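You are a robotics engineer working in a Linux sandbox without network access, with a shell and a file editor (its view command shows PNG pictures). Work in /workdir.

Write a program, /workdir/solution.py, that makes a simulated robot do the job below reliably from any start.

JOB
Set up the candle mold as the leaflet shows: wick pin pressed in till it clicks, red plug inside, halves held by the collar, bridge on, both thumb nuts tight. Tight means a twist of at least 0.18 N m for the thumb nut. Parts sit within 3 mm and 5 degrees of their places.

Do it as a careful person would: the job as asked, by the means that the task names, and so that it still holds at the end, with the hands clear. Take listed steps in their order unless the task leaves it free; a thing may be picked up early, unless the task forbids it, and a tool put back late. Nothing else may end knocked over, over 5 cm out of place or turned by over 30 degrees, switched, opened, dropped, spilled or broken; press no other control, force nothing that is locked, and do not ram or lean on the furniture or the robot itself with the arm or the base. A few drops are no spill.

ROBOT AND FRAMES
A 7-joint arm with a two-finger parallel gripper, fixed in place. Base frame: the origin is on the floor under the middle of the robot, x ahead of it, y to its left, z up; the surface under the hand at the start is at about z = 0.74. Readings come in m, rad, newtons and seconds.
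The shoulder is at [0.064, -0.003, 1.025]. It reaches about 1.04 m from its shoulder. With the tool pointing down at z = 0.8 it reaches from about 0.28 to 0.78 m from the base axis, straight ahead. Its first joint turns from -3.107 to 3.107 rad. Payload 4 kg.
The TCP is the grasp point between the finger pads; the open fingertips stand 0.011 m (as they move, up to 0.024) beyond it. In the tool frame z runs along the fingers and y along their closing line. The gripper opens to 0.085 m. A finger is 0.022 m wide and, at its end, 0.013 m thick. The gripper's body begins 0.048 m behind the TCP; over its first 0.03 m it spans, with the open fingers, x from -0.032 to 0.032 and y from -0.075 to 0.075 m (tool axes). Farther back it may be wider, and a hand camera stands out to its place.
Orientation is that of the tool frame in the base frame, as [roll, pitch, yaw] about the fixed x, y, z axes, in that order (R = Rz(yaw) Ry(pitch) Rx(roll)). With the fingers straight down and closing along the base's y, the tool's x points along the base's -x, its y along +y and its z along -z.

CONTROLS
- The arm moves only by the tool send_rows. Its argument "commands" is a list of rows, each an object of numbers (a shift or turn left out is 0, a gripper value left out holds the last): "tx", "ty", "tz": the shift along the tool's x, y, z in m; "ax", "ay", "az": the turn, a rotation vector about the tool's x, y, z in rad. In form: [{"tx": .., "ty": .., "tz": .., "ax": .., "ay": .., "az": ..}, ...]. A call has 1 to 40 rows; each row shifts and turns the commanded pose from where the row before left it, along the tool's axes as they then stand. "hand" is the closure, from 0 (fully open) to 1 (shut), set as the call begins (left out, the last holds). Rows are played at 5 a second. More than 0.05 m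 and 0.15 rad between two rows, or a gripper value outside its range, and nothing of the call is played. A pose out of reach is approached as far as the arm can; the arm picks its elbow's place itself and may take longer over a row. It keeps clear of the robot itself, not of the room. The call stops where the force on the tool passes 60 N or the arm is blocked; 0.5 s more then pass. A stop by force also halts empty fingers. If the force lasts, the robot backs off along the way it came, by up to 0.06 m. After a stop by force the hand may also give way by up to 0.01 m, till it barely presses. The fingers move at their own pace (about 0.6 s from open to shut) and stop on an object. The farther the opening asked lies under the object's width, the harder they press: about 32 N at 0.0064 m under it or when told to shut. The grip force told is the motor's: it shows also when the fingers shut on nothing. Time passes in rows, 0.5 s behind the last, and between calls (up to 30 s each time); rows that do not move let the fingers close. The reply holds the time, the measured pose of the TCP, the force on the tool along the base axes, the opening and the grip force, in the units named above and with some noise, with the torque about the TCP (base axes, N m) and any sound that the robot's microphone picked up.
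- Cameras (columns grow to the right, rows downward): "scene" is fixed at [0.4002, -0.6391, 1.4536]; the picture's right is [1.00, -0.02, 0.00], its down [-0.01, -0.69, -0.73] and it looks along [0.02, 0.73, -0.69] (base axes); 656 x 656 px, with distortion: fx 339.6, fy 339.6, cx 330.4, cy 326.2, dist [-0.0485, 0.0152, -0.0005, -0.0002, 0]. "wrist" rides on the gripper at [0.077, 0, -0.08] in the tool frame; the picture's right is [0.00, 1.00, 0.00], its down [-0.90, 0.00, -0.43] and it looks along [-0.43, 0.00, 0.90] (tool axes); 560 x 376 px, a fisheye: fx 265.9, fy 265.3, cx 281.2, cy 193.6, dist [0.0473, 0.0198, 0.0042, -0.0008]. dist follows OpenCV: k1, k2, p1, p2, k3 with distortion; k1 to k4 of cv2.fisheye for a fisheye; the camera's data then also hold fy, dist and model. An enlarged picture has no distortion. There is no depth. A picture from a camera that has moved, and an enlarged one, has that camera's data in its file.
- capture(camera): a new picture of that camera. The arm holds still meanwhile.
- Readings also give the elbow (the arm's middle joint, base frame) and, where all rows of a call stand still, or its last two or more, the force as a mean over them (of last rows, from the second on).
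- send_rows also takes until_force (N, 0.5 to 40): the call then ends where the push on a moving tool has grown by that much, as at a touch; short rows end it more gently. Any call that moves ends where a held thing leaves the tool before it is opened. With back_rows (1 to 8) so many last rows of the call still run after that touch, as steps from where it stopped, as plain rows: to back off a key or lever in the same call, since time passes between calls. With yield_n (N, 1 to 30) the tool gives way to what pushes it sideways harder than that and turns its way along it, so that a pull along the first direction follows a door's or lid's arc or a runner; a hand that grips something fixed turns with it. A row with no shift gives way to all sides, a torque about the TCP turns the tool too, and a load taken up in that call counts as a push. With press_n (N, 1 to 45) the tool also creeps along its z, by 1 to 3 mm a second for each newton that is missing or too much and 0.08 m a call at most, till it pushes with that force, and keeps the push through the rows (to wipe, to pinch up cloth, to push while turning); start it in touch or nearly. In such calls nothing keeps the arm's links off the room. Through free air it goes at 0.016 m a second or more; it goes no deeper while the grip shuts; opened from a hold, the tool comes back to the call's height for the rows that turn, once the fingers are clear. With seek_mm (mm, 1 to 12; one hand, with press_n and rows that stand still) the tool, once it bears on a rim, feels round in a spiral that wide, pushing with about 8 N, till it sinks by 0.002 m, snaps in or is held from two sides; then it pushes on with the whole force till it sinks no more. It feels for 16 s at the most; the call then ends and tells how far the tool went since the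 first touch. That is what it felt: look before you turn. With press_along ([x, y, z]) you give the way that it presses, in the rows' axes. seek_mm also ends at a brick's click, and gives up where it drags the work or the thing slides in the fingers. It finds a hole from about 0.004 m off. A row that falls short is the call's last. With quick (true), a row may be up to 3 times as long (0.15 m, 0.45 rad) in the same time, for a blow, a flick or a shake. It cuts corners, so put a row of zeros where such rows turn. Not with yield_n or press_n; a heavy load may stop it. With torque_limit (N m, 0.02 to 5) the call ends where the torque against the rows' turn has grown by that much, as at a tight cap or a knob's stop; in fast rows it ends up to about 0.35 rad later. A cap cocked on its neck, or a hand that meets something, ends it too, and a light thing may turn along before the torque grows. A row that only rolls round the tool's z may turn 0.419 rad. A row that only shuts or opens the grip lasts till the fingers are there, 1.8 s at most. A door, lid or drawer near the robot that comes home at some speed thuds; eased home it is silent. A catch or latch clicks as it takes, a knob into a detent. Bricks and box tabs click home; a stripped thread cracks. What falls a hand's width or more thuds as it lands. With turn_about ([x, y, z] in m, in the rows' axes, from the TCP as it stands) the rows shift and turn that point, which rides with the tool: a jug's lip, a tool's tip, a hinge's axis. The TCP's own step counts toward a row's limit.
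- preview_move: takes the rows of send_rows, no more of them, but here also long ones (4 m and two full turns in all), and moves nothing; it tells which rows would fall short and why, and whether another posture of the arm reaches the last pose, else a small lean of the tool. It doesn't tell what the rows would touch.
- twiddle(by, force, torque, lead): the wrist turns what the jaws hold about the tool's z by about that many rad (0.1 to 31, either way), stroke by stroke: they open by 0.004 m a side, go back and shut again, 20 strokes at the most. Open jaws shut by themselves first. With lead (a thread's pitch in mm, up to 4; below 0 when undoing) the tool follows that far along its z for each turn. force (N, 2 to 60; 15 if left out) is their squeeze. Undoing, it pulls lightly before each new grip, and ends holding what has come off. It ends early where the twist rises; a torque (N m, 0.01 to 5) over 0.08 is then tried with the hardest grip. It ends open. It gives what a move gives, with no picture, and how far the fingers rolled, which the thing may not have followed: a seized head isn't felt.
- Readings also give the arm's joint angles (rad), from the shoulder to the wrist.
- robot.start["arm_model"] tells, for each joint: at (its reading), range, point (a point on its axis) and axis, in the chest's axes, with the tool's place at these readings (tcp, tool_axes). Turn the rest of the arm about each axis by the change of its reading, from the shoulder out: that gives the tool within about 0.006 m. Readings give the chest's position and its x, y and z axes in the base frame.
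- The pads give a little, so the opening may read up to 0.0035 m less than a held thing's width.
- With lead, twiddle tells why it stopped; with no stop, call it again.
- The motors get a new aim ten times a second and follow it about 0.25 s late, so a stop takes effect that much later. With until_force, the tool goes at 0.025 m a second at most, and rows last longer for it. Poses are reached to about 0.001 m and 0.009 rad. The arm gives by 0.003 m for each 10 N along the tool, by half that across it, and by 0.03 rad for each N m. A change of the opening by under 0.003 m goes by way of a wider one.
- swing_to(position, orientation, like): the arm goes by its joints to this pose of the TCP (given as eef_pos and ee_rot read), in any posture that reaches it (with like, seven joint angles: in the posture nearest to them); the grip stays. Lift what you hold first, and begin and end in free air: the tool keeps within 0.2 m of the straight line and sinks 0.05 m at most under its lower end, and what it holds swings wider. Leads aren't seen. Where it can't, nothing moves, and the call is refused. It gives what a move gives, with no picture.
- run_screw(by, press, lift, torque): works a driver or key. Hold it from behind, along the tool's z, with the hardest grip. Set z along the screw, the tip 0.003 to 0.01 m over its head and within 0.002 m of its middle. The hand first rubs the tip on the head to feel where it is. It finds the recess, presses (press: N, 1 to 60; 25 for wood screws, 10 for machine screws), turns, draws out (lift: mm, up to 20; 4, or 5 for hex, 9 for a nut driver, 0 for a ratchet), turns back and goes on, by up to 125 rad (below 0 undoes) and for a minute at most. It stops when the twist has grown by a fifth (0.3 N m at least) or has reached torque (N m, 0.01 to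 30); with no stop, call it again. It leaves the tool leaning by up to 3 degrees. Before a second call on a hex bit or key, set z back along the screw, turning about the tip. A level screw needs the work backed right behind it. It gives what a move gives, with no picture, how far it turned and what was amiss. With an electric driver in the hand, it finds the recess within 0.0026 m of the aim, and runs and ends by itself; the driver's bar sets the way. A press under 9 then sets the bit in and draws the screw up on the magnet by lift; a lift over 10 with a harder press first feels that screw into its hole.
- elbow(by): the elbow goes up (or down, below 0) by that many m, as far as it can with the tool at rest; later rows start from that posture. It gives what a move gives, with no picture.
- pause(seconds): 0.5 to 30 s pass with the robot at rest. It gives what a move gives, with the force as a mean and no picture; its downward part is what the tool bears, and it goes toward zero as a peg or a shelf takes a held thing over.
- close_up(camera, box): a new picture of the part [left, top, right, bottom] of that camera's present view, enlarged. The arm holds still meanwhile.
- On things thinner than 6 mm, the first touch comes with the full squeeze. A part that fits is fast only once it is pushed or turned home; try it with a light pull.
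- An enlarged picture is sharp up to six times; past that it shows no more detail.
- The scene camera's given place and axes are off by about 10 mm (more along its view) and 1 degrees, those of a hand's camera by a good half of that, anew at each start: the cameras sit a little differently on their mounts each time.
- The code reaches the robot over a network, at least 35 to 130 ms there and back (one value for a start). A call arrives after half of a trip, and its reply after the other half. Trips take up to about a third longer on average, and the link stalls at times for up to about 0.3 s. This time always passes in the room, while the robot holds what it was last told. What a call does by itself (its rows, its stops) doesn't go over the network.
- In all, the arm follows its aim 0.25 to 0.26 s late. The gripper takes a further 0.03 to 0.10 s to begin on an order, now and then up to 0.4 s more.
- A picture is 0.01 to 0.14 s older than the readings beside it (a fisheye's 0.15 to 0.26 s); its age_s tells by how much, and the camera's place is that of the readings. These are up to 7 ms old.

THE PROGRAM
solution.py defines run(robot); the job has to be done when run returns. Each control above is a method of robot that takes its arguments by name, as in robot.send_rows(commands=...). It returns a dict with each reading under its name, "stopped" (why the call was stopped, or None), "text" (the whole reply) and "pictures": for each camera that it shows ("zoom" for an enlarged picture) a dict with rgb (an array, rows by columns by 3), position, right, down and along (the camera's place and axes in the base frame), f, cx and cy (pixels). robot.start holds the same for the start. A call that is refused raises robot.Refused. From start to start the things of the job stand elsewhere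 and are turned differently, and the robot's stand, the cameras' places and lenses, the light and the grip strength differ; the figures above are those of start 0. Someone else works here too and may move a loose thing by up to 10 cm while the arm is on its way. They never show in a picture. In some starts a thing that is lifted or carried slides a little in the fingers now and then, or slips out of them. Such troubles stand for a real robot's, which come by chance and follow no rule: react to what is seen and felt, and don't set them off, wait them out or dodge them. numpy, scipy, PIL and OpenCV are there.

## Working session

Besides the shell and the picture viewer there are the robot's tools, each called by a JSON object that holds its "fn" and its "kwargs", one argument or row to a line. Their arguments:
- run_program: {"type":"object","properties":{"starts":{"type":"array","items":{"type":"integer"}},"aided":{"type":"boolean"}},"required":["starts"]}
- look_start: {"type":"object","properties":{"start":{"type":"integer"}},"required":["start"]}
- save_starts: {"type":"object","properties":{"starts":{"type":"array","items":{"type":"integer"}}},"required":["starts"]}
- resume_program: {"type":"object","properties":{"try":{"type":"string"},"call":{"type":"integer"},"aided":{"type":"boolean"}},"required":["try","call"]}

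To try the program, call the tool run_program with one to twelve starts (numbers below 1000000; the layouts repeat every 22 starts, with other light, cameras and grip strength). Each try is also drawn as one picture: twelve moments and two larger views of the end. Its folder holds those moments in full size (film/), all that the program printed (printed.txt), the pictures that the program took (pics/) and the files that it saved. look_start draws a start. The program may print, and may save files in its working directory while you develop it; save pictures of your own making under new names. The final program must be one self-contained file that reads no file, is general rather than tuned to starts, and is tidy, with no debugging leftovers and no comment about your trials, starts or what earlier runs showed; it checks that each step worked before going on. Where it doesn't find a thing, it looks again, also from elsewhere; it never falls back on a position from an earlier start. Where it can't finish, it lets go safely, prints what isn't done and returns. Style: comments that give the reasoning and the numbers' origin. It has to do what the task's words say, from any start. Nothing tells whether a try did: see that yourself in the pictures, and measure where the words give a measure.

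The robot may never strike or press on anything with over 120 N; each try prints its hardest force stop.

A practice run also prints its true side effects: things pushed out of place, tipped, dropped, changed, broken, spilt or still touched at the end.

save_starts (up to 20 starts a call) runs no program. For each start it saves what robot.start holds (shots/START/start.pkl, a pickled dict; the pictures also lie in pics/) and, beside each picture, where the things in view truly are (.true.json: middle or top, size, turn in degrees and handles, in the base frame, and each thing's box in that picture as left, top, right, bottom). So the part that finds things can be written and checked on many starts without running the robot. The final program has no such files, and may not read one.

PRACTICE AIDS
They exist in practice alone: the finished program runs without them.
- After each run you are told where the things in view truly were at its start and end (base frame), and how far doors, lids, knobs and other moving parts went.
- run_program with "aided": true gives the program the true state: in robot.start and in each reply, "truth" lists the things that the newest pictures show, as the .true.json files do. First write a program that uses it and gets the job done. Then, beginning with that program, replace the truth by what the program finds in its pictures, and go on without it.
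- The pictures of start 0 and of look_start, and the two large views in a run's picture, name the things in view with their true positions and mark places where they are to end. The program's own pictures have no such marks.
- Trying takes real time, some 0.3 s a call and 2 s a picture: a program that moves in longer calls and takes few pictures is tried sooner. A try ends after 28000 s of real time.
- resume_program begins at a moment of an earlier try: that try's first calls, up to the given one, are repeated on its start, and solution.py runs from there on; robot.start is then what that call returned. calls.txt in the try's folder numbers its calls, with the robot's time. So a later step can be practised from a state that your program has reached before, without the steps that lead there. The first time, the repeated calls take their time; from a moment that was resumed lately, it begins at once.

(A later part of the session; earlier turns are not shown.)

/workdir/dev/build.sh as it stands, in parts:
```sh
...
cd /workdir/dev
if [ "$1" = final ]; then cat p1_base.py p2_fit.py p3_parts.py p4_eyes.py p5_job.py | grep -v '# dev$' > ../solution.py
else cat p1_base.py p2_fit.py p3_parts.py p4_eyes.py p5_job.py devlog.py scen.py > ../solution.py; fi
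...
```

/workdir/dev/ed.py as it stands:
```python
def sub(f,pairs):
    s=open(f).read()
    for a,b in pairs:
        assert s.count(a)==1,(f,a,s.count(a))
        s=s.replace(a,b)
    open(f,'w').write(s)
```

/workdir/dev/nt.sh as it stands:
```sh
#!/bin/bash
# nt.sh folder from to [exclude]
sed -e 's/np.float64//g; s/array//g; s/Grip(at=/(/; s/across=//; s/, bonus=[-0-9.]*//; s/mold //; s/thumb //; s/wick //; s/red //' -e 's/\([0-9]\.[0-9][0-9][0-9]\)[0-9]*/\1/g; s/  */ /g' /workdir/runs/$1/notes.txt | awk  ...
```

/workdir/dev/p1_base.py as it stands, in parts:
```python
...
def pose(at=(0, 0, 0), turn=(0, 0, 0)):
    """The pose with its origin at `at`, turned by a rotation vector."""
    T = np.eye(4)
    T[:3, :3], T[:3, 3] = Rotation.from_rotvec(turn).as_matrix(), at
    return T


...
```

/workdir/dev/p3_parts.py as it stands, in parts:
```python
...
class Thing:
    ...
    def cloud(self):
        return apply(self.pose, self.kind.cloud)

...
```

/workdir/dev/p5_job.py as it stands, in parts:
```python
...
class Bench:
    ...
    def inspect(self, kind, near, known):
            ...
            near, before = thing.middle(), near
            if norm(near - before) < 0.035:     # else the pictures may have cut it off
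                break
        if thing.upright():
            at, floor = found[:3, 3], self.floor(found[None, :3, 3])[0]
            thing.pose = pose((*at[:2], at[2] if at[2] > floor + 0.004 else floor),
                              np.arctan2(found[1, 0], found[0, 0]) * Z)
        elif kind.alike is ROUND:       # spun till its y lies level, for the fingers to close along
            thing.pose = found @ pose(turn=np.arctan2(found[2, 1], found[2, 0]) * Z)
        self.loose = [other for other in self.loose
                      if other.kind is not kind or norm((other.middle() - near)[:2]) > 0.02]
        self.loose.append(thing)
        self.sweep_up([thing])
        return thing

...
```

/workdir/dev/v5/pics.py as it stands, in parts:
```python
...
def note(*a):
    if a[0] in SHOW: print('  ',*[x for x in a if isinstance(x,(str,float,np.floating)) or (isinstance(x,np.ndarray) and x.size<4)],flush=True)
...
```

{"fn": "run_program", "kwargs": {
  "starts": [151,153,154,155,156,157,158,159,160,161,162,163],
  "aided": true
}}

```text
start 151: the program ran to its end; ended at 414 s after 179 calls; force stops 0; side effects: none; picture: runs/038_start151/film.png
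truly, at the start (base frame, m): mold plug middle [0.607, 0.219, 0.749], turned 22.0 degrees; mold half middle [0.517, 0.191, 0.78], turned -136.0 degrees; mold half middle [0.473, 0.101, 0.78], turned -38.0 degrees; mold collar middle [0.539, -0.126, 0.749], turned 34.0 degrees; wick bridge middle [0.676, -0.098, 0.746], turned 159.0 degrees; wick pin middle [0.708, 0.306, 0.804], turned 180.0 degrees; thumb nut middle [0.521, -0.242, 0.748], turned 64.0 degrees; thumb nut middle [0.685, -0.199, 0.748], turned 33.0 degrees; mold foot middle [0.64, 0.07, 0.799], turned -90.0 degrees
truly, at the end (base frame, m): mold plug middle [0.607, 0.219, 0.749], turned 22.0 degrees; mold half middle [0.517, 0.191, 0.78], turned -136.0 degrees; mold half middle [0.473, 0.101, 0.78], turned -38.0 degrees; mold collar middle [0.539, -0.126, 0.749], turned 34.0 degrees; wick bridge middle [0.676, -0.098, 0.746], turned 159.0 degrees; wick pin middle [0.642, 0.07, 0.802], turned -101.0 degrees; thumb nut middle [0.521, -0.242, 0.748], turned 64.0 degrees; thumb nut middle [0.685, -0.199, 0.748], turned 33.0 degrees; mold foot middle [0.64, 0.07, 0.799], turned -90.0 degrees; leaflet middle [0.934, 0.084, 0.873], turned -95.0 degrees; clay bowl bead middle [0.67, -0.335, 0.751], turned -70.0 degrees; clay wheel bead middle [0.58, -0.335, 0.748], turned -70.0 degrees
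press the pin in: the wick pin slipped out of the fingers
press the pin in: the wick pin slipped out of the fingers
pin done

start 153: the program ran to its end; ended at 316 s after 137 calls; force stops 0; side effects: none; picture: runs/038_start153/film.png
truly, at the start (base frame, m): mold plug middle [0.504, 0.175, 0.749], turned -28.0 degrees; mold half middle [0.713, 0.283, 0.78], turned 51.0 degrees; mold half middle [0.773, 0.125, 0.78], turned 56.0 degrees; mold collar middle [0.623, -0.017, 0.749], turned -99.0 degrees; wick bridge middle [0.755, -0.13, 0.746], turned -91.0 degrees; wick pin middle [0.709, 0.356, 0.804], turned 180.0 degrees; thumb nut middle [0.542, -0.089, 0.748], turned 73.0 degrees; thumb nut middle [0.492, -0.015, 0.748], turned 55.0 degrees; mold foot middle [0.64, 0.12, 0.799], turned -90.0 degrees
truly, at the end (base frame, m): mold plug middle [0.504, 0.175, 0.749], turned -28.0 degrees; mold half middle [0.713, 0.283, 0.78], turned 51.0 degrees; mold half middle [0.773, 0.125, 0.78], turned 56.0 degrees; mold collar middle [0.623, -0.017, 0.749], turned -99.0 degrees; wick bridge middle [0.755, -0.13, 0.746], turned -91.0 degrees; wick pin middle [0.642, 0.12, 0.803], turned -74.0 degrees; thumb nut middle [0.542, -0.089, 0.748], turned 73.0 degrees; thumb nut middle [0.492, -0.015, 0.748], turned 55.0 degrees; mold foot middle [0.64, 0.12, 0.799], turned -90.0 degrees; leaflet middle [0.946, 0.034, 0.873], turned -87.0 degrees; clay bowl bead middle [0.67, -0.285, 0.751], turned -70.0 degrees; clay wheel bead middle [0.58, -0.285, 0.748], turned -70.0 degrees
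press the pin in: the wick pin slipped out of the fingers
pin done

start 154: the program ran to its end; ended at 417 s after 178 calls; force stops 0; side effects: none; picture: runs/038_start154/film.png
truly, at the start (base frame, m): mold plug middle [0.532, 0.199, 0.749], turned 171.0 degrees; mold half middle [0.62, 0.33, 0.78], turned -43.0 degrees; mold half middle [0.497, 0.281, 0.78], turned 31.0 degrees; mold collar middle [0.571, 0.121, 0.749], turned 116.0 degrees; wick bridge middle [0.693, -0.018, 0.746], turned 78.0 degrees; wick pin middle [0.759, 0.406, 0.804], turned 180.0 degrees; thumb nut middle [0.641, -0.162, 0.748], turned -24.0 degrees; thumb nut middle [0.61, -0.051, 0.748], turned -170.0 degrees
truly, at the end (base frame, m): mold plug middle [0.532, 0.199, 0.749], turned 171.0 degrees; mold half middle [0.62, 0.33, 0.78], turned -43.0 degrees; mold half middle [0.497, 0.281, 0.78], turned 31.0 degrees; mold collar middle [0.571, 0.121, 0.749], turned 116.0 degrees; wick bridge middle [0.693, -0.018, 0.746], turned 78.0 degrees; wick pin middle [0.691, 0.169, 0.803], turned 145.0 degrees; thumb nut middle [0.641, -0.162, 0.748], turned -24.0 degrees; thumb nut middle [0.61, -0.051, 0.748], turned -170.0 degrees; mold foot middle [0.69, 0.17, 0.799], turned -90.0 degrees; leaflet middle [0.935, 0.278, 0.873], turned -95.0 degrees; clay bowl bead middle [0.72, -0.235, 0.751], turned -70.0 degrees; clay wheel bead middle [0.63, -0.235, 0.748], turned -70.0 degrees
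press the pin in: the wick pin slipped out of the fingers
press the pin in: the wick pin slipped out of the fingers
pin done

start 155: the program ran to its end; ended at 489 s after 205 calls; force stops 0; side effects: none; picture: runs/038_start155/film.png
truly, at the start (base frame, m): mold plug middle [0.542, 0.461, 0.749], turned 135.0 degrees; mold half middle [0.761, 0.403, 0.78], turned -132.0 degrees; mold half middle [0.497, 0.255, 0.78], turned -11.0 degrees; mold collar middle [0.574, 0.155, 0.749], turned -100.0 degrees; wick bridge middle [0.732, 0.043, 0.746], turned -55.0 degrees; wick pin middle [0.709, 0.556, 0.804], turned 180.0 degrees; thumb nut middle [0.583, 0.062, 0.748], turned 91.0 degrees; thumb nut middle [0.641, 0.011, 0.748], turned 124.0 degrees; clay wheel bead middle [0.58, -0.085, 0.748], turned -70.0 degrees; clay ball bead middle [0.58, -0.17, 0.755], turned -70.0 degrees; clay bowl bead middle [0.67, -0.085, 0.751], turned -70.0 degrees; clay barrel bead middle [0.66, -0.17, 0.749], turned -70.0 degrees; clay bird middle [0.735, -0.13, 0.763], turned -90.0 degrees; totem foot middle [0.63, -0.3, 0.761], turned -90.0 degrees; clay block bead middle [0.58, -0.43, 0.75], turned -70.0 degrees
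truly, at the end (base frame, m): mold plug middle [0.542, 0.461, 0.749], turned 135.0 degrees; mold half middle [0.761, 0.403, 0.78], turned -132.0 degrees; mold half middle [0.497, 0.255, 0.78], turned -11.0 degrees; mold collar middle [0.574, 0.155, 0.749], turned -100.0 degrees; wick bridge middle [0.732, 0.043, 0.746], turned -55.0 degrees; wick pin middle [0.641, 0.321, 0.804], turned -164.0 degrees; thumb nut middle [0.583, 0.062, 0.748], turned 91.0 degrees; thumb nut middle [0.641, 0.011, 0.748], turned 124.0 degrees; mold foot middle [0.64, 0.32, 0.799], turned -90.0 degrees; leaflet middle [0.951, 0.33, 0.873], turned -91.0 degrees; clay bowl bead middle [0.67, -0.085, 0.751], turned -70.0 degrees; clay wheel bead middle [0.58, -0.085, 0.748], turned -70.0 degrees
press the pin in: not all the parts are to be seen
press the pin in: the wick pin slipped out of the fingers
press the pin in: the wick pin slipped out of the fingers
pin done

start 156: the program ran to its end; ended at 437 s after 187 calls; force stops 0; side effects: none; picture: runs/038_start156/film.png
truly, at the start (base frame, m): mold plug middle [0.519, 0.32, 0.749], turned 5.0 degrees; mold half middle [0.767, 0.276, 0.78], turned 7.0 degrees; mold half middle [0.496, 0.427, 0.78], turned 174.0 degrees; mold collar middle [0.521, 0.144, 0.749], turned -87.0 degrees; wick bridge middle [0.74, 0.087, 0.746], turned 160.0 degrees; wick pin middle [0.709, 0.456, 0.804], turned 180.0 degrees; thumb nut middle [0.54, 0.003, 0.748], turned -38.0 degrees; thumb nut middle [0.62, -0.027, 0.748], turned -89.0 degrees; mold foot middle [0.64, 0.22, 0.799], turned -90.0 degrees
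truly, at the end (base frame, m): mold plug middle [0.519, 0.32, 0.749], turned 5.0 degrees; mold half middle [0.767, 0.276, 0.78], turned 7.0 degrees; mold half middle [0.496, 0.427, 0.78], turned 174.0 degrees; mold collar middle [0.521, 0.144, 0.749], turned -87.0 degrees; wick bridge middle [0.74, 0.087, 0.746], turned 160.0 degrees; wick pin middle [0.641, 0.22, 0.803], turned 80.0 degrees; thumb nut middle [0.54, 0.003, 0.748], turned -38.0 degrees; thumb nut middle [0.62, -0.027, 0.748], turned -89.0 degrees; mold foot middle [0.64, 0.22, 0.799], turned -90.0 degrees; leaflet middle [0.943, 0.289, 0.873], turned -93.0 degrees; clay bowl bead middle [0.67, -0.185, 0.751], turned -70.0 degrees; clay wheel bead middle [0.58, -0.185, 0.748], turned -70.0 degrees
press the pin in: the wick pin slipped out of the fingers
press the pin in: the wick pin slipped out of the fingers
pin done

start 157: the program ran to its end; ended at 522 s after 207 calls; force stops 0; side effects: none; picture: runs/038_start157/film.png
truly, at the start (base frame, m): mold plug middle [0.552, 0.412, 0.749], turned 154.0 degrees; mold half middle [0.494, 0.286, 0.78], turned 32.0 degrees; mold half middle [0.681, 0.083, 0.78], turned -134.0 degrees; mold collar middle [0.554, 0.149, 0.749], turned 159.0 degrees; wick bridge middle [0.77, 0.042, 0.746], turned -87.0 degrees; wick pin middle [0.759, 0.456, 0.804], turned 180.0 degrees; thumb nut middle [0.643, -0.007, 0.748], turned -54.0 degrees; thumb nut middle [0.702, -0.057, 0.748], turned -157.0 degrees; clay wheel bead middle [0.63, -0.185, 0.748], turned -70.0 degrees; clay ball bead middle [0.63, -0.27, 0.755], turned -70.0 degrees
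truly, at the end (base frame, m): mold plug middle [0.552, 0.412, 0.749], turned 154.0 degrees; mold half middle [0.494, 0.286, 0.78], turned 32.0 degrees; mold half middle [0.681, 0.083, 0.78], turned -134.0 degrees; mold collar middle [0.554, 0.149, 0.749], turned 159.0 degrees; wick bridge middle [0.77, 0.042, 0.746], turned -87.0 degrees; wick pin middle [0.691, 0.22, 0.802], turned 44.0 degrees; thumb nut middle [0.643, -0.007, 0.748], turned -54.0 degrees; thumb nut middle [0.702, -0.057, 0.748], turned -157.0 degrees; mold foot middle [0.69, 0.22, 0.799], turned -90.0 degrees; leaflet middle [0.957, 0.229, 0.873], turned -85.0 degrees; clay wheel bead middle [0.63, -0.185, 0.748], turned -70.0 degrees; clay bowl bead middle [0.72, -0.185, 0.751], turned -70.0 degrees
press the pin in: the wick pin slipped out of the fingers
press the pin in: the wick pin slipped out of the fingers
pin done

start 158: the program ran to its end; ended at 431 s after 192 calls; force stops 0; side effects: none; picture: runs/038_start158/film.png
truly, at the start (base frame, m): mold plug middle [0.625, 0.286, 0.749], turned 128.0 degrees; mold half middle [0.861, 0.322, 0.78], turned -104.0 degrees; mold half middle [0.636, 0.146, 0.78], turned 152.0 degrees; mold collar middle [0.562, 0.003, 0.749], turned -15.0 degrees; wick bridge middle [0.763, -0.125, 0.746], turned -1.0 degrees; wick pin middle [0.809, 0.356, 0.804], turned 180.0 degrees; thumb nut middle [0.6, -0.083, 0.748], turned 32.0 degrees; thumb nut middle [0.601, -0.173, 0.748], turned -80.0 degrees
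truly, at the end (base frame, m): mold plug middle [0.625, 0.286, 0.749], turned 128.0 degrees; mold half middle [0.861, 0.322, 0.78], turned -104.0 degrees; mold half middle [0.636, 0.146, 0.78], turned 152.0 degrees; mold collar middle [0.562, 0.003, 0.749], turned -15.0 degrees; wick bridge middle [0.763, -0.125, 0.746], turned -1.0 degrees; wick pin middle [0.742, 0.12, 0.802], turned 4.0 degrees; thumb nut middle [0.6, -0.083, 0.748], turned 32.0 degrees; thumb nut middle [0.601, -0.173, 0.748], turned -80.0 degrees; mold foot middle [0.74, 0.12, 0.799], turned -90.0 degrees; leaflet middle [1.008, 0.118, 0.873], turned -91.0 degrees; clay bowl bead middle [0.77, -0.285, 0.751], turned -70.0 degrees; clay wheel bead middle [0.68, -0.285, 0.748], turned -70.0 degrees
press the pin in: the wick pin slipped out of the fingers
press the pin in: the wick pin slipped out of the fingers
pin done

start 159: the program ran to its end; ended at 747 s after 289 calls; force stops 0; side effects: none; picture: runs/038_start159/film.png
truly, at the start (base frame, m): mold plug middle [0.565, 0.315, 0.749], turned 2.0 degrees; mold half middle [0.663, 0.315, 0.78], turned -106.0 degrees; mold half middle [0.549, 0.154, 0.78], turned -177.0 degrees; mold collar middle [0.539, 0.071, 0.749], turned -14.0 degrees; wick bridge middle [0.737, -0.037, 0.746], turned 122.0 degrees; wick pin middle [0.759, 0.406, 0.804], turned 180.0 degrees; thumb nut middle [0.634, -0.074, 0.748], turned 40.0 degrees; thumb nut middle [0.636, -0.135, 0.748], turned 12.0 degrees
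truly, at the end (base frame, m): mold plug middle [0.565, 0.315, 0.749], turned 2.0 degrees; mold half middle [0.663, 0.315, 0.78], turned -106.0 degrees; mold half middle [0.549, 0.154, 0.78], turned -177.0 degrees; mold collar middle [0.539, 0.071, 0.749], turned -14.0 degrees; wick bridge middle [0.737, -0.037, 0.746], turned 122.0 degrees; wick pin middle [0.691, 0.171, 0.802], turned -20.0 degrees; thumb nut middle [0.634, -0.074, 0.748], turned 40.0 degrees; thumb nut middle [0.636, -0.135, 0.748], turned 12.0 degrees; mold foot middle [0.69, 0.17, 0.799], turned -90.0 degrees; leaflet middle [0.979, 0.254, 0.873], turned -89.0 degrees; clay bowl bead middle [0.72, -0.235, 0.751], turned -70.0 degrees; clay wheel bead middle [0.63, -0.235, 0.748], turned -70.0 degrees
press the pin in: the wick pin slipped out of the fingers
press the pin in: the fingers missed the wick pin
press the pin in: the wick pin slipped out of the fingers
press the pin in: the wick pin slipped out of the fingers
pin done

start 160: the program ran to its end; ended at 516 s after 206 calls; force stops 0; side effects: none; picture: runs/038_start160/film.png
truly, at the start (base frame, m): mold plug middle [0.597, 0.23, 0.749], turned 171.0 degrees; mold half middle [0.472, 0.075, 0.78], turned -29.0 degrees; mold half middle [0.494, -0.029, 0.78], turned -172.0 degrees; mold collar middle [0.531, -0.119, 0.749], turned 102.0 degrees; wick bridge middle [0.72, -0.164, 0.746], turned 47.0 degrees; wick pin middle [0.708, 0.256, 0.804], turned -180.0 degrees; thumb nut middle [0.628, -0.14, 0.748], turned 121.0 degrees; thumb nut middle [0.582, -0.248, 0.748], turned 151.0 degrees; mold foot middle [0.64, 0.02, 0.799], turned -90.0 degrees
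truly, at the end (base frame, m): mold plug middle [0.597, 0.23, 0.749], turned 171.0 degrees; mold half middle [0.472, 0.075, 0.78], turned -29.0 degrees; mold half middle [0.494, -0.029, 0.78], turned -172.0 degrees; mold collar middle [0.531, -0.119, 0.749], turned 102.0 degrees; wick bridge middle [0.72, -0.164, 0.746], turned 47.0 degrees; wick pin middle [0.641, 0.02, 0.803], turned -174.0 degrees; thumb nut middle [0.628, -0.14, 0.748], turned 121.0 degrees; thumb nut middle [0.582, -0.248, 0.748], turned 151.0 degrees; mold foot middle [0.64, 0.02, 0.799], turned -90.0 degrees; leaflet middle [0.933, 0.035, 0.873], turned -89.0 degrees; clay bowl bead middle [0.67, -0.385, 0.751], turned -70.0 degrees; clay wheel bead middle [0.58, -0.385, 0.748], turned -70.0 degrees
press the pin in: the wick pin slipped out of the fingers
press the pin in: the wick pin slipped out of the fingers
pin done

start 161: the program ran to its end; ended at 117 s after 63 calls; force stops 0; side effects: none; picture: runs/038_start161/film.png
truly, at the start (base frame, m): mold plug middle [0.562, 0.385, 0.749], turned 123.0 degrees; mold half middle [0.548, 0.464, 0.78], turned 51.0 degrees; mold half middle [0.624, 0.318, 0.78], turned -118.0 degrees; mold collar middle [0.465, 0.122, 0.749], turned -101.0 degrees; wick bridge middle [0.663, 0.012, 0.746], turned 17.0 degrees; wick pin middle [0.709, 0.406, 0.804], turned 180.0 degrees; thumb nut middle [0.541, -0.064, 0.748], turned -72.0 degrees; thumb nut middle [0.654, -0.065, 0.748], turned -147.0 degrees
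truly, at the end (base frame, m): mold plug middle [0.562, 0.385, 0.749], turned 123.0 degrees; mold half middle [0.548, 0.464, 0.78], turned 51.0 degrees; mold half middle [0.624, 0.318, 0.78], turned -118.0 degrees; mold collar middle [0.465, 0.122, 0.749], turned -101.0 degrees; wick bridge middle [0.663, 0.012, 0.746], turned 17.0 degrees; wick pin middle [0.64, 0.17, 0.802], turned 162.0 degrees; thumb nut middle [0.541, -0.064, 0.748], turned -72.0 degrees; thumb nut middle [0.654, -0.065, 0.748], turned -147.0 degrees; mold foot middle [0.64, 0.17, 0.799], turned -90.0 degrees; leaflet middle [0.882, 0.074, 0.873], turned -84.0 degrees; clay bowl bead middle [0.67, -0.235, 0.751], turned -70.0 degrees; clay wheel bead middle [0.58, -0.235, 0.748], turned -70.0 degrees
pin done

start 162: the program ran to its end; ended at 119 s after 65 calls; force stops 0; side effects: none; picture: runs/038_start162/film.png
truly, at the start (base frame, m): mold plug middle [0.574, 0.143, 0.749], turned -25.0 degrees; mold half middle [0.615, 0.381, 0.78], turned 138.0 degrees; mold half middle [0.529, 0.265, 0.78], turned -57.0 degrees; mold collar middle [0.576, 0.021, 0.749], turned 29.0 degrees; wick bridge middle [0.672, -0.09, 0.746], turned 159.0 degrees; wick pin middle [0.758, 0.306, 0.804], turned 180.0 degrees; thumb nut middle [0.507, -0.065, 0.748], turned -14.0 degrees; thumb nut middle [0.574, -0.104, 0.748], turned 174.0 degrees; mold foot middle [0.69, 0.07, 0.799], turned -90.0 degrees
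truly, at the end (base frame, m): mold plug middle [0.574, 0.143, 0.749], turned -25.0 degrees; mold half middle [0.615, 0.381, 0.78], turned 138.0 degrees; mold half middle [0.529, 0.265, 0.78], turned -57.0 degrees; mold collar middle [0.576, 0.021, 0.749], turned 29.0 degrees; wick bridge middle [0.672, -0.09, 0.746], turned 159.0 degrees; wick pin middle [0.69, 0.07, 0.803], turned 161.0 degrees; thumb nut middle [0.507, -0.065, 0.748], turned -14.0 degrees; thumb nut middle [0.574, -0.104, 0.748], turned 174.0 degrees; mold foot middle [0.69, 0.07, 0.799], turned -90.0 degrees; leaflet middle [0.947, 0.083, 0.873], turned -78.0 degrees; clay bowl bead middle [0.72, -0.335, 0.751], turned -70.0 degrees; clay wheel bead middle [0.63, -0.335, 0.748], turned -70.0 degrees
pin done

start 163: the program ran to its end; ended at 121 s after 68 calls; force stops 0; side effects: none; picture: runs/038_start163/film.png
truly, at the start (base frame, m): mold plug middle [0.554, 0.361, 0.749], turned -60.0 degrees; mold half middle [0.615, 0.448, 0.78], turned 77.0 degrees; mold half middle [0.632, 0.366, 0.78], turned -143.0 degrees; mold collar middle [0.585, 0.12, 0.749], turned -78.0 degrees; wick bridge middle [0.726, 0.013, 0.746], turned 117.0 degrees; wick pin middle [0.759, 0.456, 0.804], turned 180.0 degrees; thumb nut middle [0.548, -0.07, 0.748], turned -64.0 degrees; thumb nut middle [0.696, -0.103, 0.748], turned -56.0 degrees
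truly, at the end (base frame, m): mold plug middle [0.554, 0.361, 0.749], turned -60.0 degrees; mold half middle [0.615, 0.448, 0.78], turned 77.0 degrees; mold half middle [0.632, 0.366, 0.78], turned -143.0 degrees; mold collar middle [0.585, 0.12, 0.749], turned -78.0 degrees; wick bridge middle [0.726, 0.013, 0.746], turned 117.0 degrees; wick pin middle [0.691, 0.22, 0.803], turned 177.0 degrees; thumb nut middle [0.548, -0.07, 0.748], turned -64.0 degrees; thumb nut middle [0.696, -0.103, 0.748], turned -56.0 degrees; mold foot middle [0.69, 0.22, 0.799], turned -90.0 degrees; leaflet middle [0.945, 0.265, 0.873], turned -99.0 degrees; clay bowl bead middle [0.72, -0.185, 0.751], turned -70.0 degrees; clay wheel bead middle [0.63, -0.185, 0.748], turned -70.0 degrees
pin done
```

```bash
cd /workdir; grep -c "STOP" runs/038_*/notes.txt | tr '\n' ' '; grep -h STOP runs/038_*/notes.txt | cut -c1-200 | head; dev/nt.sh 038_start159 50 200 "search|views|] step|spot|edged|foot"; grep -h -E "located" runs/038_*/notes.txt | sed 's/.*located wick pin//' | awk '{print $1}' | tr '\n' ' '; echo; grep -h -E "located" runs/038_*/notes.txt | sed 's/.*| err//' | tr '\n' ';'
```

```text
runs/038_start151/notes.txt:0 runs/038_start153/notes.txt:0 runs/038_start154/notes.txt:0 runs/038_start155/notes.txt:0 runs/038_start156/notes.txt:0 runs/038_start157/notes.txt:0 runs/038_start158/notes.txt:0 runs/038_start159/notes.txt:1 runs/038_start160/notes.txt:0 runs/038_start161/notes.txt:0 runs/038_start162/notes.txt:0 runs/038_start163/notes.txt:0     !! [233 t=617] ['STOP stopped in row 6: the held thing left the tool; the commanded pose is now the measured one']
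 ## drop ['pin', 'present', -1, 0.72] at [0.69 0.16 0.98]
[54 t=103] setback press the pin in the pin slipped out of the fingers
[75 t=134] traces pin 0.020 [0.66 0.26]
[85 t=173] located pin 0.720 [(7.0), (2.0)] [ 0.92 -0.37 -0.14] | err [ 0.2 -0.2 0.3] tilt 98.0/98
[85 t=173] take pin -0.014 [0.7 0.19 0.77] tilt -0.200 ((0, 0, 0.06), ([0., 1., 0.]), width=0.005) [ 1. -0. -0.]
[92 t=207] shut pin 0.000
[92 t=207] setback press the pin in the fingers missed the pin
[115 t=243] traces pin 0.018 [0.66 0.25]
[125 t=282] located pin 0.746 [(6.0), (2.0)] [-0.98 -0.15 -0.14] | err [0.1 0.5 1.1] tilt 98.0/98
[125 t=282] take pin -0.016 [0.69 0.19 0.77] tilt -0.200 ((0, 0, 0.091), ([0., 1., 0.]), width=0.005) [-1. -0. 0.]
[133 t=322] shut pin 0.005
[149 t=363] located pin 0.834 [(7.0), (1.0)] [-0.13 -0.99 0. ] | err [-0.9 0.1 -0.2] tilt 90.0/90
[149 t=363] take pin 0.004 [0.61 0.41 0.74] tilt 1.000 ((0, 0, 0.091), ([0., 1., 0.]), width=0.005) None
[159 t=405] shut pin 0.005
 ## drop ['pin', 'present', -1, 0.54] at [0.64 0.18 0.98]
[165 t=420] setback press the pin in the pin slipped out of the fingers
[186 t=455] traces pin 0.036 [0.62 0.14]
[197 t=496] located pin 0.818 [(6.0), (1.0)] [ 0.4 -0.9 -0.18] | err [-0.2 -0.4 0.1] tilt 100.5/100
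[197 t=496] take pin -0.012 [0.65 0.18 0.76] tilt 0.800 ((0, 0, 0.091), ([0., 1., 0.]), width=0.005) [-1. -0. 0.]
0.875 0.885 0.875 0.821 0.830 0.332 0.875 0.867 0.681 0.810 0.807 0.782 0.815 0.741 0.847 0.862 0.808 0.863 0.311 0.808 0.878 0.720 0.746 0.834 0.818 0.847 0.829 0.749 0.862 0.846 0.849 
 [ 0.5 -0.6 -0.6] tilt 89.9/90; [ 0.6 -0.1 -0. ] tilt 90.0/90; [ 0.2 -0.2 -1.6] tilt 89.9/90; [ 1.2  1.3 -1.4] tilt 90.5/90; [ 0.2 -1.  -0.8] tilt 89.8/90; [-0.4  1.3  3.1] tilt 25.2/25; [-0.   0.2  0.4] tilt 89.9/90; [-0.8  0.5  0.2] tilt 89.9/90; [-0.8  0.9 -0.5] tilt 90.7/90; [ 0.4 -0.2 -1.1] tilt 90.0/90; [ 0.1 -0.7 -0.4] tilt 89.8/90; [-0.2  0.4 -1. ] tilt 100.9/101; [ 0.1  0.1 -1.2] tilt 90.1/90; [ 0.2 -0.  -0.4] tilt 89.5/90; [ 0.1  0.5 -0.7] tilt 90.1/90; [-0.2  0.1 -2.8] tilt 90.2/90; [-1.1  0.2 -0.7] tilt 76.8/77; [ 0.5 -0.6 -1.4] tilt 90.3/90; [-0.2 -0.2 -0.1] tilt 0.1/0; [-0.5 -0.3 -0.4] tilt 89.8/90; [-0.1 -0.2 -0.5] tilt 89.9/90; [ 0.2 -0.2  0.3] tilt 98.0/98; [0.1 0.5 1.1] tilt 98.0/98; [-0.9  0.1 -0.2] tilt 90.0/90; [-0.2 -0.4  0.1] tilt 100.5/100; [-0.1 -0.5 -0.7] tilt 89.9/90; [ 0.  -0.5 -0.8] tilt 89.8/90; [1.  1.2 0.6] tilt 98.3/98; [ 0.1 -0.3 -0.1] tilt 89.8/90; [ 0.2 -0.2 -0.3] tilt 89.7/90; [ 0.1 -1.   0. ] tilt 89.9/90;
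```

```bash
cd /workdir/dev; cp scen.py scen_pin.py; cat scen_inj.py; cat > e.py <<'EOF'
from ed import sub
sub('p5_job.py',[('''            thing.pose = found @ pose(turn=np.arctan2(found[2, 1], found[2, 0]) * Z)
''','''            thing.pose = found @ pose(turn=np.arctan2(found[2, 1], found[2, 0]) * Z)
        thing.pose[2, 3] += max(self.table - thing.cloud()[:, 2].min(), 0)
''')])
EOF
python3 e.py; cat > scen.py <<'EOF'
def _scenario(rng):
    names=[k.name for k in (Plug,Half,Collar,Bridge,Nut)]
    for k in rng.choice(5,3,p=np.array([1.3,2,1.2,1.3,2.2])/8):
        ph=[('check_foot',0),('check_foot',1),('present',2),('present',3),('bring',0)][rng.choice(5,p=[.35,.3,.2,.08,.07])]
        _INJ.append([names[k],*ph,round(rng.uniform(.5,1),2)])
    note('inject',str(_INJ))
EOF
./build.sh
```

```text
def _scenario(rng):
    names=[k.name for k in (Pin,Plug,Half,Collar,Bridge,Nut)]
    for k in rng.choice(6,4,p=np.array([1.2,1,2,1.3,1.3,2])/8.8):
        ph=[('check_foot',0),('check_foot',1),('present',2),('present',3),('bring',0),('set_down',0),('set_down',1)][rng.choice(7,p=[.35,.27,.15,.06,.05,.06,.06])]
        _INJ.append([names[k],*ph,round(rng.uniform(.4,1),2)])
    note('inject',str(_INJ))
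1761 ../solution.py
```

{"fn": "run_program", "kwargs": {
  "starts": [164,165,166,167,168,169,170,171,172,173],
  "aided": true
}}

```text
start 164: the program ran to its end; ended at 1510 s after 655 calls; force stops 0; side effects: none; picture: runs/039_start164/film.png
truly, at the start (base frame, m): mold plug middle [0.532, 0.234, 0.749], turned 18.0 degrees; mold half middle [0.732, 0.092, 0.78], turned -15.0 degrees; mold half middle [0.628, 0.368, 0.78], turned -146.0 degrees; mold collar middle [0.461, 0.112, 0.749], turned 109.0 degrees; wick bridge middle [0.73, -0.074, 0.746], turned -175.0 degrees; wick pin middle [0.708, 0.356, 0.804], turned -180.0 degrees; thumb nut middle [0.578, -0.116, 0.748], turned 39.0 degrees; thumb nut middle [0.633, -0.128, 0.748], turned -132.0 degrees; mold foot middle [0.64, 0.12, 0.799], turned -90.0 degrees
truly, at the end (base frame, m): mold plug middle [0.64, 0.12, 0.765], turned 1.0 degrees; mold half middle [0.64, 0.109, 0.796], turned -89.0 degrees; mold half middle [0.639, 0.132, 0.796], turned 91.0 degrees; mold collar middle [0.639, 0.12, 0.813], turned 89.0 degrees; wick bridge middle [0.64, 0.121, 0.842], turned -90.0 degrees; wick pin middle [0.64, 0.12, 0.802], turned 149.0 degrees; thumb nut middle [0.64, 0.068, 0.856], turned 51.0 degrees; thumb nut middle [0.64, 0.172, 0.856], turned -151.0 degrees; mold foot middle [0.64, 0.12, 0.799], turned -90.0 degrees
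start the first nut: the thumb nut slipped out of the fingers
start the second nut: the thumb nut slipped out of the fingers
start the second nut: the thumb nut slipped out of the fingers
The mold is set up.

start 165: the program ran to its end; ended at 2331 s after 1145 calls; force stops 0; side effects: none; picture: runs/039_start165/film.png
truly, at the start (base frame, m): mold plug middle [0.427, 0.203, 0.749], turned 29.0 degrees; mold half middle [0.673, 0.33, 0.78], turned 106.0 degrees; mold half middle [0.747, 0.173, 0.78], turned 92.0 degrees; mold collar middle [0.485, 0.089, 0.749], turned 15.0 degrees; wick bridge middle [0.746, 0.042, 0.746], turned -68.0 degrees; wick pin middle [0.709, 0.406, 0.804], turned 180.0 degrees; thumb nut middle [0.642, 0.027, 0.748], turned -138.0 degrees; thumb nut middle [0.559, 0.0, 0.748], turned -66.0 degrees; clay ball bead middle [0.58, -0.32, 0.755], turned -70.0 degrees; clay wheel bead middle [0.58, -0.235, 0.748], turned -70.0 degrees; clay barrel bead middle [0.66, -0.32, 0.749], turned -70.0 degrees; clay bowl bead middle [0.67, -0.235, 0.751], turned -70.0 degrees; totem foot middle [0.63, -0.45, 0.761], turned -90.0 degrees; clay bird middle [0.735, -0.28, 0.763], turned -90.0 degrees
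truly, at the end (base frame, m): mold plug middle [0.639, 0.17, 0.765], turned -45.0 degrees; mold half middle [0.64, 0.182, 0.796], turned 90.0 degrees; mold half middle [0.64, 0.159, 0.796], turned -90.0 degrees; mold collar middle [0.64, 0.17, 0.813], turned -21.0 degrees; wick bridge middle [0.834, 0.083, 0.746], turned -94.0 degrees; wick pin middle [0.64, 0.17, 0.803], turned 157.0 degrees; thumb nut middle [0.642, 0.027, 0.748], turned -138.0 degrees; thumb nut middle [0.559, -0.001, 0.748], turned -66.0 degrees; mold foot middle [0.64, 0.17, 0.799], turned -90.0 degrees; clay wheel bead middle [0.58, -0.235, 0.748], turned -70.0 degrees; clay bowl bead middle [0.67, -0.235, 0.751], turned -70.0 degrees
put the plug on: the red plug isn't where it was
put the plug on: the red plug slipped out of the fingers
stand the first half: the mold half slipped out of the fingers
stand the second half: the mold half slipped out of the fingers
slide the collar on: the collar slipped out of the fingers
slide the collar on: the collar slipped out of the fingers
slide the collar on: the collar slipped out of the fingers
lay the bridge on: the bridge slipped out of the fingers
lay the bridge on: the bridge slipped out of the fingers
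lay the bridge on: the bridge is out of reach
lay the bridge on: something is in the way
lay the bridge on: the fingers missed the bridge
lay the bridge on: the bridge is out of reach
lay the bridge on: the bridge is out of reach
lay the bridge on: the bridge is out of reach
lay the bridge on: the bridge is out of reach
Not done: lay the bridge on; start the first nut; tighten the first nut; start the second nut; tighten the second nut; try the first nut again

start 166: the program ran to its end; ended at 1278 s after 552 calls; force stops 0; side effects: none; picture: runs/039_start166/film.png
truly, at the start (base frame, m): mold plug middle [0.559, 0.143, 0.749], turned 154.0 degrees; mold half middle [0.752, 0.08, 0.78], turned 131.0 degrees; mold half middle [0.471, 0.101, 0.78], turned -153.0 degrees; mold collar middle [0.52, -0.073, 0.749], turned -54.0 degrees; wick bridge middle [0.767, -0.043, 0.746], turned -108.0 degrees; wick pin middle [0.708, 0.256, 0.804], turned 180.0 degrees; thumb nut middle [0.611, -0.259, 0.748], turned -150.0 degrees; thumb nut middle [0.594, -0.196, 0.748], turned 93.0 degrees; mold foot middle [0.64, 0.02, 0.799], turned -90.0 degrees
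truly, at the end (base frame, m): mold plug middle [0.64, 0.02, 0.765], turned 122.0 degrees; mold half middle [0.64, 0.031, 0.796], turned 90.0 degrees; mold half middle [0.64, 0.008, 0.796], turned -90.0 degrees; mold collar middle [0.641, 0.02, 0.813], turned 1.0 degrees; wick bridge middle [0.639, 0.019, 0.842], turned -90.0 degrees; wick pin middle [0.64, 0.019, 0.802], turned 141.0 degrees; thumb nut middle [0.64, -0.033, 0.856], turned -164.0 degrees; thumb nut middle [0.64, 0.071, 0.856], turned 91.0 degrees; mold foot middle [0.64, 0.019, 0.799], turned -90.0 degrees
stand the first half: the mold half slipped out of the fingers
slide the collar on: the collar isn't where it was
lay the bridge on: the bridge slipped out of the fingers
start the first nut: the thumb nut slipped out of the fingers
The mold is set up.

start 167: the program ran to its end; ended at 1685 s after 730 calls; force stops 0; side effects: none; picture: runs/039_start167/film.png
truly, at the start (base frame, m): mold plug middle [0.457, 0.172, 0.749], turned 102.0 degrees; mold half middle [0.741, 0.134, 0.78], turned 29.0 degrees; mold half middle [0.437, 0.353, 0.78], turned 70.0 degrees; mold collar middle [0.44, -0.01, 0.749], turned 173.0 degrees; wick bridge middle [0.707, -0.053, 0.746], turned 0.0 degrees; wick pin middle [0.709, 0.356, 0.804], turned 180.0 degrees; thumb nut middle [0.423, -0.118, 0.748], turned -15.0 degrees; thumb nut middle [0.716, -0.135, 0.748], turned -100.0 degrees; mold foot middle [0.64, 0.12, 0.799], turned -90.0 degrees
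truly, at the end (base frame, m): mold plug middle [0.64, 0.12, 0.765], turned 71.0 degrees; mold half middle [0.64, 0.109, 0.796], turned -90.0 degrees; mold half middle [0.64, 0.132, 0.796], turned 90.0 degrees; mold collar middle [0.64, 0.12, 0.813], turned 153.0 degrees; wick bridge middle [0.64, 0.121, 0.842], turned 90.0 degrees; wick pin middle [0.64, 0.12, 0.803], turned 151.0 degrees; thumb nut middle [0.64, 0.172, 0.856], turned -38.0 degrees; thumb nut middle [0.64, 0.068, 0.856], turned -80.0 degrees; mold foot middle [0.64, 0.12, 0.799], turned -90.0 degrees
put the plug on: the red plug isn't where it was
slide the collar on: the collar slipped out of the fingers
lay the bridge on: the bridge isn't where it was
start the first nut: the thumb nut slipped out of the fingers
start the first nut: the thumb nut slipped out of the fingers
The mold is set up.

start 168: the program ran to its end; ended at 1613 s after 697 calls; force stops 0; side effects: none; picture: runs/039_start168/film.png
truly, at the start (base frame, m): mold plug middle [0.549, 0.318, 0.749], turned 18.0 degrees; mold half middle [0.761, 0.139, 0.78], turned 108.0 degrees; mold half middle [0.591, 0.388, 0.78], turned -180.0 degrees; mold collar middle [0.529, -0.029, 0.749], turned -42.0 degrees; wick bridge middle [0.754, -0.023, 0.746], turned -64.0 degrees; wick pin middle [0.709, 0.406, 0.804], turned 180.0 degrees; thumb nut middle [0.628, 0.01, 0.748], turned 133.0 degrees; thumb nut middle [0.761, -0.144, 0.748], turned 128.0 degrees; mold foot middle [0.64, 0.17, 0.799], turned -90.0 degrees
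truly, at the end (base frame, m): mold plug middle [0.64, 0.17, 0.765], turned -31.0 degrees; mold half middle [0.64, 0.159, 0.796], turned -90.0 degrees; mold half middle [0.64, 0.182, 0.796], turned 90.0 degrees; mold collar middle [0.64, 0.17, 0.813], turned -35.0 degrees; wick bridge middle [0.641, 0.169, 0.842], turned -90.0 degrees; wick pin middle [0.64, 0.17, 0.803], turned 161.0 degrees; thumb nut middle [0.641, 0.118, 0.856], turned 103.0 degrees; thumb nut middle [0.64, 0.222, 0.856], turned 119.0 degrees; mold foot middle [0.64, 0.17, 0.799], turned -90.0 degrees
put the plug on: the red plug slipped out of the fingers
lay the bridge on: the bridge isn't where it was
lay the bridge on: the bridge slipped out of the fingers
start the first nut: the thumb nut slipped out of the fingers
The mold is set up.

start 169: the program ran to its end; ended at 1782 s after 771 calls; force stops 0; side effects: none; picture: runs/039_start169/film.png
truly, at the start (base frame, m): mold plug middle [0.464, 0.254, 0.749], turned -57.0 degrees; mold half middle [0.585, 0.405, 0.78], turned 98.0 degrees; mold half middle [0.655, 0.239, 0.78], turned 84.0 degrees; mold collar middle [0.563, 0.025, 0.749], turned -16.0 degrees; wick bridge middle [0.742, -0.027, 0.746], turned 175.0 degrees; wick pin middle [0.758, 0.356, 0.804], turned -180.0 degrees; thumb nut middle [0.531, -0.07, 0.748], turned 159.0 degrees; thumb nut middle [0.634, -0.073, 0.748], turned 83.0 degrees; mold foot middle [0.69, 0.12, 0.799], turned -90.0 degrees
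truly, at the end (base frame, m): mold plug middle [0.69, 0.12, 0.765], turned -115.0 degrees; mold half middle [0.691, 0.132, 0.796], turned 90.0 degrees; mold half middle [0.69, 0.109, 0.796], turned -90.0 degrees; mold collar middle [0.691, 0.12, 0.813], turned -14.0 degrees; wick bridge middle [0.689, 0.119, 0.842], turned -90.0 degrees; wick pin middle [0.69, 0.12, 0.803], turned 158.0 degrees; thumb nut middle [0.69, 0.172, 0.856], turned 141.0 degrees; thumb nut middle [0.69, 0.068, 0.856], turned 57.0 degrees; mold foot middle [0.69, 0.12, 0.799], turned -90.0 degrees
press the pin in: the wick pin slipped out of the fingers
press the pin in: the wick pin slipped out of the fingers
put the plug on: the red plug isn't where it was
put the plug on: the red plug slipped out of the fingers
stand the first half: the mold half slipped out of the fingers
slide the collar on: the collar slipped out of the fingers
The mold is set up.

start 170: the program ran to its end; ended at 1450 s after 682 calls; force stops 0; side effects: none; picture: runs/039_start170/film.png
truly, at the start (base frame, m): mold plug middle [0.524, 0.082, 0.749], turned 139.0 degrees; mold half middle [0.514, 0.187, 0.78], turned 49.0 degrees; mold half middle [0.732, -0.017, 0.78], turned 178.0 degrees; mold collar middle [0.454, -0.004, 0.749], turned -94.0 degrees; wick bridge middle [0.684, -0.132, 0.746], turned -172.0 degrees; wick pin middle [0.708, 0.306, 0.804], turned 180.0 degrees; thumb nut middle [0.641, -0.251, 0.748], turned 180.0 degrees; thumb nut middle [0.671, -0.188, 0.748], turned 76.0 degrees; clay wheel bead middle [0.58, -0.335, 0.748], turned -70.0 degrees; clay ball bead middle [0.58, -0.42, 0.755], turned -70.0 degrees; clay bowl bead middle [0.67, -0.335,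 0.751], turned -70.0 degrees
truly, at the end (base frame, m): mold plug middle [0.641, 0.07, 0.765], turned 151.0 degrees; mold half middle [0.641, 0.058, 0.796], turned -91.0 degrees; mold half middle [0.641, 0.081, 0.796], turned 89.0 degrees; mold collar middle [0.64, 0.07, 0.813], turned -11.0 degrees; wick bridge middle [0.64, 0.069, 0.842], turned -90.0 degrees; wick pin middle [0.64, 0.07, 0.803], turned 150.0 degrees; thumb nut middle [0.64, 0.122, 0.856], turned 175.0 degrees; thumb nut middle [0.64, 0.018, 0.856], turned 29.0 degrees; mold foot middle [0.64, 0.07, 0.799], turned -90.0 degrees
put the plug on: the red plug isn't where it was
slide the collar on: the collar slipped out of the fingers
lay the bridge on: the bridge slipped out of the fingers
lay the bridge on: the bridge slipped out of the fingers
start the second nut: the thumb nut slipped out of the fingers
The mold is set up.

start 171: the program ran to its end; ended at 1103 s after 495 calls; force stops 0; side effects: none; picture: runs/039_start171/film.png
truly, at the start (base frame, m): mold plug middle [0.585, 0.192, 0.749], turned -83.0 degrees; mold half middle [0.629, 0.289, 0.78], turned -88.0 degrees; mold half middle [0.469, 0.277, 0.78], turned 104.0 degrees; mold collar middle [0.511, 0.008, 0.749], turned 164.0 degrees; wick bridge middle [0.709, -0.094, 0.746], turned -85.0 degrees; wick pin middle [0.708, 0.306, 0.804], turned 180.0 degrees; thumb nut middle [0.517, -0.078, 0.748], turned -94.0 degrees; thumb nut middle [0.575, -0.14, 0.748], turned -65.0 degrees
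truly, at the end (base frame, m): mold plug middle [0.64, 0.07, 0.765], turned -108.0 degrees; mold half middle [0.64, 0.082, 0.796], turned 90.0 degrees; mold half middle [0.64, 0.058, 0.796], turned -90.0 degrees; mold collar middle [0.64, 0.07, 0.813], turned 134.0 degrees; wick bridge middle [0.64, 0.07, 0.842], turned -90.0 degrees; wick pin middle [0.64, 0.07, 0.802], turned 152.0 degrees; thumb nut middle [0.64, 0.122, 0.856], turned -106.0 degrees; thumb nut middle [0.64, 0.018, 0.856], turned -73.0 degrees; mold foot middle [0.64, 0.07, 0.799], turned -90.0 degrees
put the plug on: the red plug slipped out of the fingers
lay the bridge on: the bridge isn't where it was
lay the bridge on: the bridge slipped out of the fingers
The mold is set up.

start 172: the program ran to its end; ended at 1472 s after 622 calls; force stops 0; side effects: none; picture: runs/039_start172/film.png
truly, at the start (base frame, m): mold plug middle [0.46, 0.132, 0.749], turned 121.0 degrees; mold half middle [0.651, 0.325, 0.78], turned 147.0 degrees; mold half middle [0.639, 0.229, 0.78], turned -23.0 degrees; mold collar middle [0.513, -0.055, 0.749], turned -56.0 degrees; wick bridge middle [0.705, -0.126, 0.746], turned 33.0 degrees; wick pin middle [0.708, 0.256, 0.804], turned 180.0 degrees; thumb nut middle [0.509, -0.239, 0.748], turned -136.0 degrees; thumb nut middle [0.642, -0.311, 0.748], turned 80.0 degrees; mold foot middle [0.64, 0.02, 0.799], turned -90.0 degrees
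truly, at the end (base frame, m): mold plug middle [0.64, 0.02, 0.765], turned 95.0 degrees; mold half middle [0.64, 0.008, 0.796], turned -90.0 degrees; mold half middle [0.64, 0.031, 0.796], turned 90.0 degrees; mold collar middle [0.64, 0.019, 0.813], turned -56.0 degrees; wick bridge middle [0.64, 0.019, 0.842], turned 90.0 degrees; wick pin middle [0.64, 0.02, 0.803], turned 141.0 degrees; thumb nut middle [0.64, 0.072, 0.856], turned 173.0 degrees; thumb nut middle [0.64, -0.032, 0.856], turned 85.0 degrees; mold foot middle [0.64, 0.02, 0.799], turned -90.0 degrees
stand the second half: the mold half slipped out of the fingers
stand the second half: the mold half slipped out of the fingers
The mold is set up.

start 173: the program ran to its end; ended at 3077 s after 1020 calls; force stops 0; side effects: pillar half1 on the floor; picture: runs/039_start173/film.png
truly, at the start (base frame, m): mold plug middle [0.607, 0.219, 0.749], turned 22.0 degrees; mold half middle [0.517, 0.191, 0.78], turned -136.0 degrees; mold half middle [0.473, 0.101, 0.78], turned -38.0 degrees; mold collar middle [0.539, -0.126, 0.749], turned 34.0 degrees; wick bridge middle [0.676, -0.098, 0.746], turned 159.0 degrees; wick pin middle [0.708, 0.306, 0.804], turned 180.0 degrees; thumb nut middle [0.521, -0.242, 0.748], turned 64.0 degrees; thumb nut middle [0.685, -0.199, 0.748], turned 33.0 degrees; clay wheel bead middle [0.58, -0.335, 0.748], turned -70.0 degrees; clay ball bead middle [0.58, -0.42, 0.755], turned -70.0 degrees; clay bowl bead middle [0.67, -0.335, 0.751], turned -70.0 degrees; clay barrel bead middle [0.66, -0.42, 0.749], turned -70.0 degrees; clay bird middle [0.735, -0.38, 0.763], turned -90.0 degrees
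truly, at the end (base frame, m): mold plug middle [0.64, 0.069, 0.765], turned 14.0 degrees; mold half middle [0.639, 0.081, 0.796], turned 90.0 degrees; mold collar middle [0.539, -0.126, 0.749], turned 34.0 degrees; wick bridge middle [0.676, -0.098, 0.746], turned 159.0 degrees; wick pin middle [0.64, 0.07, 0.803], turned 151.0 degrees; thumb nut middle [0.521, -0.242, 0.748], turned 64.0 degrees; thumb nut middle [0.685, -0.199, 0.748], turned 33.0 degrees; clay wheel bead middle [0.58, -0.335, 0.748], turned -70.0 degrees; mold foot middle [0.64, 0.07, 0.799], turned -90.0 degrees; clay bowl bead middle [0.67, -0.335, 0.751], turned -70.0 degrees; clay ball bead middle [0.58, -0.42, 0.755], turned -70.0 degrees
truly, parts that move: brown carton right wall turns from 90 (shut) to 0 (open) degrees: 2 at the start, 2 to 2 on the way, 2 at the end; brown carton back wall turns from 90 (shut) to 0 (open) degrees: 178 at the start, 178 to 178 on the way, 178 at the end
stand the first half: the mold half slipped out of the fingers
stand the first half: the mold half slipped out of the fingers
stand the second half: no mold half is to be seen
stand the second half: no mold half is to be seen
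stand the second half: no mold half is to be seen
stand the second half: no mold half is to be seen
stand the second half: no mold half is to be seen
stand the second half: no mold half is to be seen
stand the second half: something is in the way
stand the second half: no mold half is to be seen
Not done: stand the second half; slide the collar on; lay the bridge on; start the first nut; tighten the first nut; start the second nut; tighten the second nut; try the first nut again
```

```bash
cd /workdir; head -1 runs/039_start173/notes.txt; dev/nt.sh 039_start173 100 260 "search|views|] step|foot"; echo; head -1 runs/039_start165/notes.txt; grep -n "step lay the bridge" runs/039_start165/notes.txt | head -1
```

```text
[0 t=0] inject [['thumb nut', 'check_foot', 1, 0.85], ['collar', 'present', 2, 1.0], ['mold half', 'present', 2, 0.96]]
[104 t=184] hold plug 0.765 0.765 [-0.94 0.07 1.09] [-0.12 -1.8 0. ] | err [0.5 1. 0.8] tilt 1.6/0
[107 t=190] feel plug [0. 0. 0.] [ 0.06 0.2 85.41] [-0.5, -0.7, -0.1]
[110 t=199] feel plug [0. 0. 0.] [ 1.33 -0.91 27.51] [-0.6, 0.2, -0.4]
[117 t=207] sits plug 0.860 [-0.62 -1.03 0.98] [0.06 0.31 0. ] | err [-0.4 -0.1 0.6] tilt 0.3/0
[117 t=207] take half 0.011 [0.53 0.2 0.74] tilt 0.000 ((0.003, 0, 0.064), ([0., 1., 0.]), width=0.045) None
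[120 t=211] sight half 0.877 [-0.16 -0.01 0. ] | err [0.1 0.2 0.1] tilt 0.0/0
[124 t=216] sight half 0.877 [-0.15 -0. 0. ] | err [-0.1 0.2 0.1] tilt 0.0/0
[128 t=222] shut half 0.046
[129 t=222] hold half 0.746 0.738 [-0.46 -0.23 -0. ] [-0. -0. -0.4] | err [ 0.1 -0.3 0.1] tilt 0.0/0
 !! [130 t=225] ['heard: thud, thud, thud, thud', 'STOP stopped in row 6: the held thing left the tool; the commanded pose is now the measuone']
[130 t=225] setback stand the first half the half slipped out of the fingers
[140 t=240] sits half 0.086 [-0.48 -1.93 -6.51] [1.95 1.18 0. ] | err [167.7 -21. 8.9] tilt 2.3/0
[145 t=246] sits half 0.057 [ 1.84 -0.66 -7.2 ] [ 1.55 0.09 -0.12] | err [167.5 -44.5 8.4] tilt 1.6/0
[161 t=266] traces half 0.001 [ 0.89 -0.27]
[171 t=300] located half 0.136 3.070 [0.67 0.56 0.49] | err [ 321.3 -439.1 175.1] tilt 60.3/0
[171 t=300] traces half 0.001 [0.7 0.31]
[181 t=338] located half 0.312 0.230 [ 0.2 -0.97 0.16] | err [346.2 157.5 48.1] tilt 80.7/0
[181 t=338] traces half 0.001 [ 0.94 -0.36]
[194 t=383] located half 0.044 2.640 [-0.66 0.56 -0.5 ] | err [ 433.6 -487.9 63.4] tilt 120.3/0
[194 t=383] traces half 0.000 [0.66 0.27]
[204 t=424] edged half 0.038 0.976 | err [226.3 203.9 -2.2] tilt 10.8/0
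[204 t=424] located half 0.046 -0.170 [-0.22 -0.03 0.98] | err [228.4 199.7 1.2] tilt 12.7/0
[204 t=424] traces half 0.000 [0.43 0.59]
[214 t=465] located half 0.312 0.340 [-0.28 0.89 -0.36] | err [-48.8 551.9 109.9] tilt 111.1/0
[214 t=465] take half 0.011 [0.46 0.11 0.74] tilt 0.000 ((0.003, 0, 0.064), ([0., 1., 0.]), width=0.045) None
[216 t=487] sight half 0.852 [0.34 0.67 0. ] | err [0.4 0.4 0.1] tilt 0.0/0
[220 t=493] sight half 0.820 [-0.43 -0.04 0. ] | err [0. 0.4 0.1] tilt 0.0/0
[224 t=499] shut half 0.046
[225 t=499] hold half 0.770 0.770 [0.23 0.02 0. ] [ 0. 0. -0.32] | err [-0.8 0.2 0.1] tilt 0.0/0
 ## drop ['half', 'present', -1, 0.96] at [0.64 0.1 0.95]
[229 t=511] setback stand the first half the half slipped out of the fingers
[238 t=526] sits half 0.057 [1.23 1.3 7.27] [ 0.47 2.47 -8.89] | err [-9. -6.3 -0.6] tilt 2.5/0
[243 t=531] sits half 0.082 [ 1.64 -0.83 -2.27] [-0.6 -1.19 0.51] | err [-10.2 -31.1 -9.4] tilt 1.3/0
[259 t=552] traces half 0.107 [0.65 0.09]

[0 t=0] inject [['red plug', 'check_foot', 1, 0.7], ['mold half', 'check_foot', 0, 0.62], ['collar', 'present', 3, 1.0]]
215:[654 t=1284] step lay the bridge on
```

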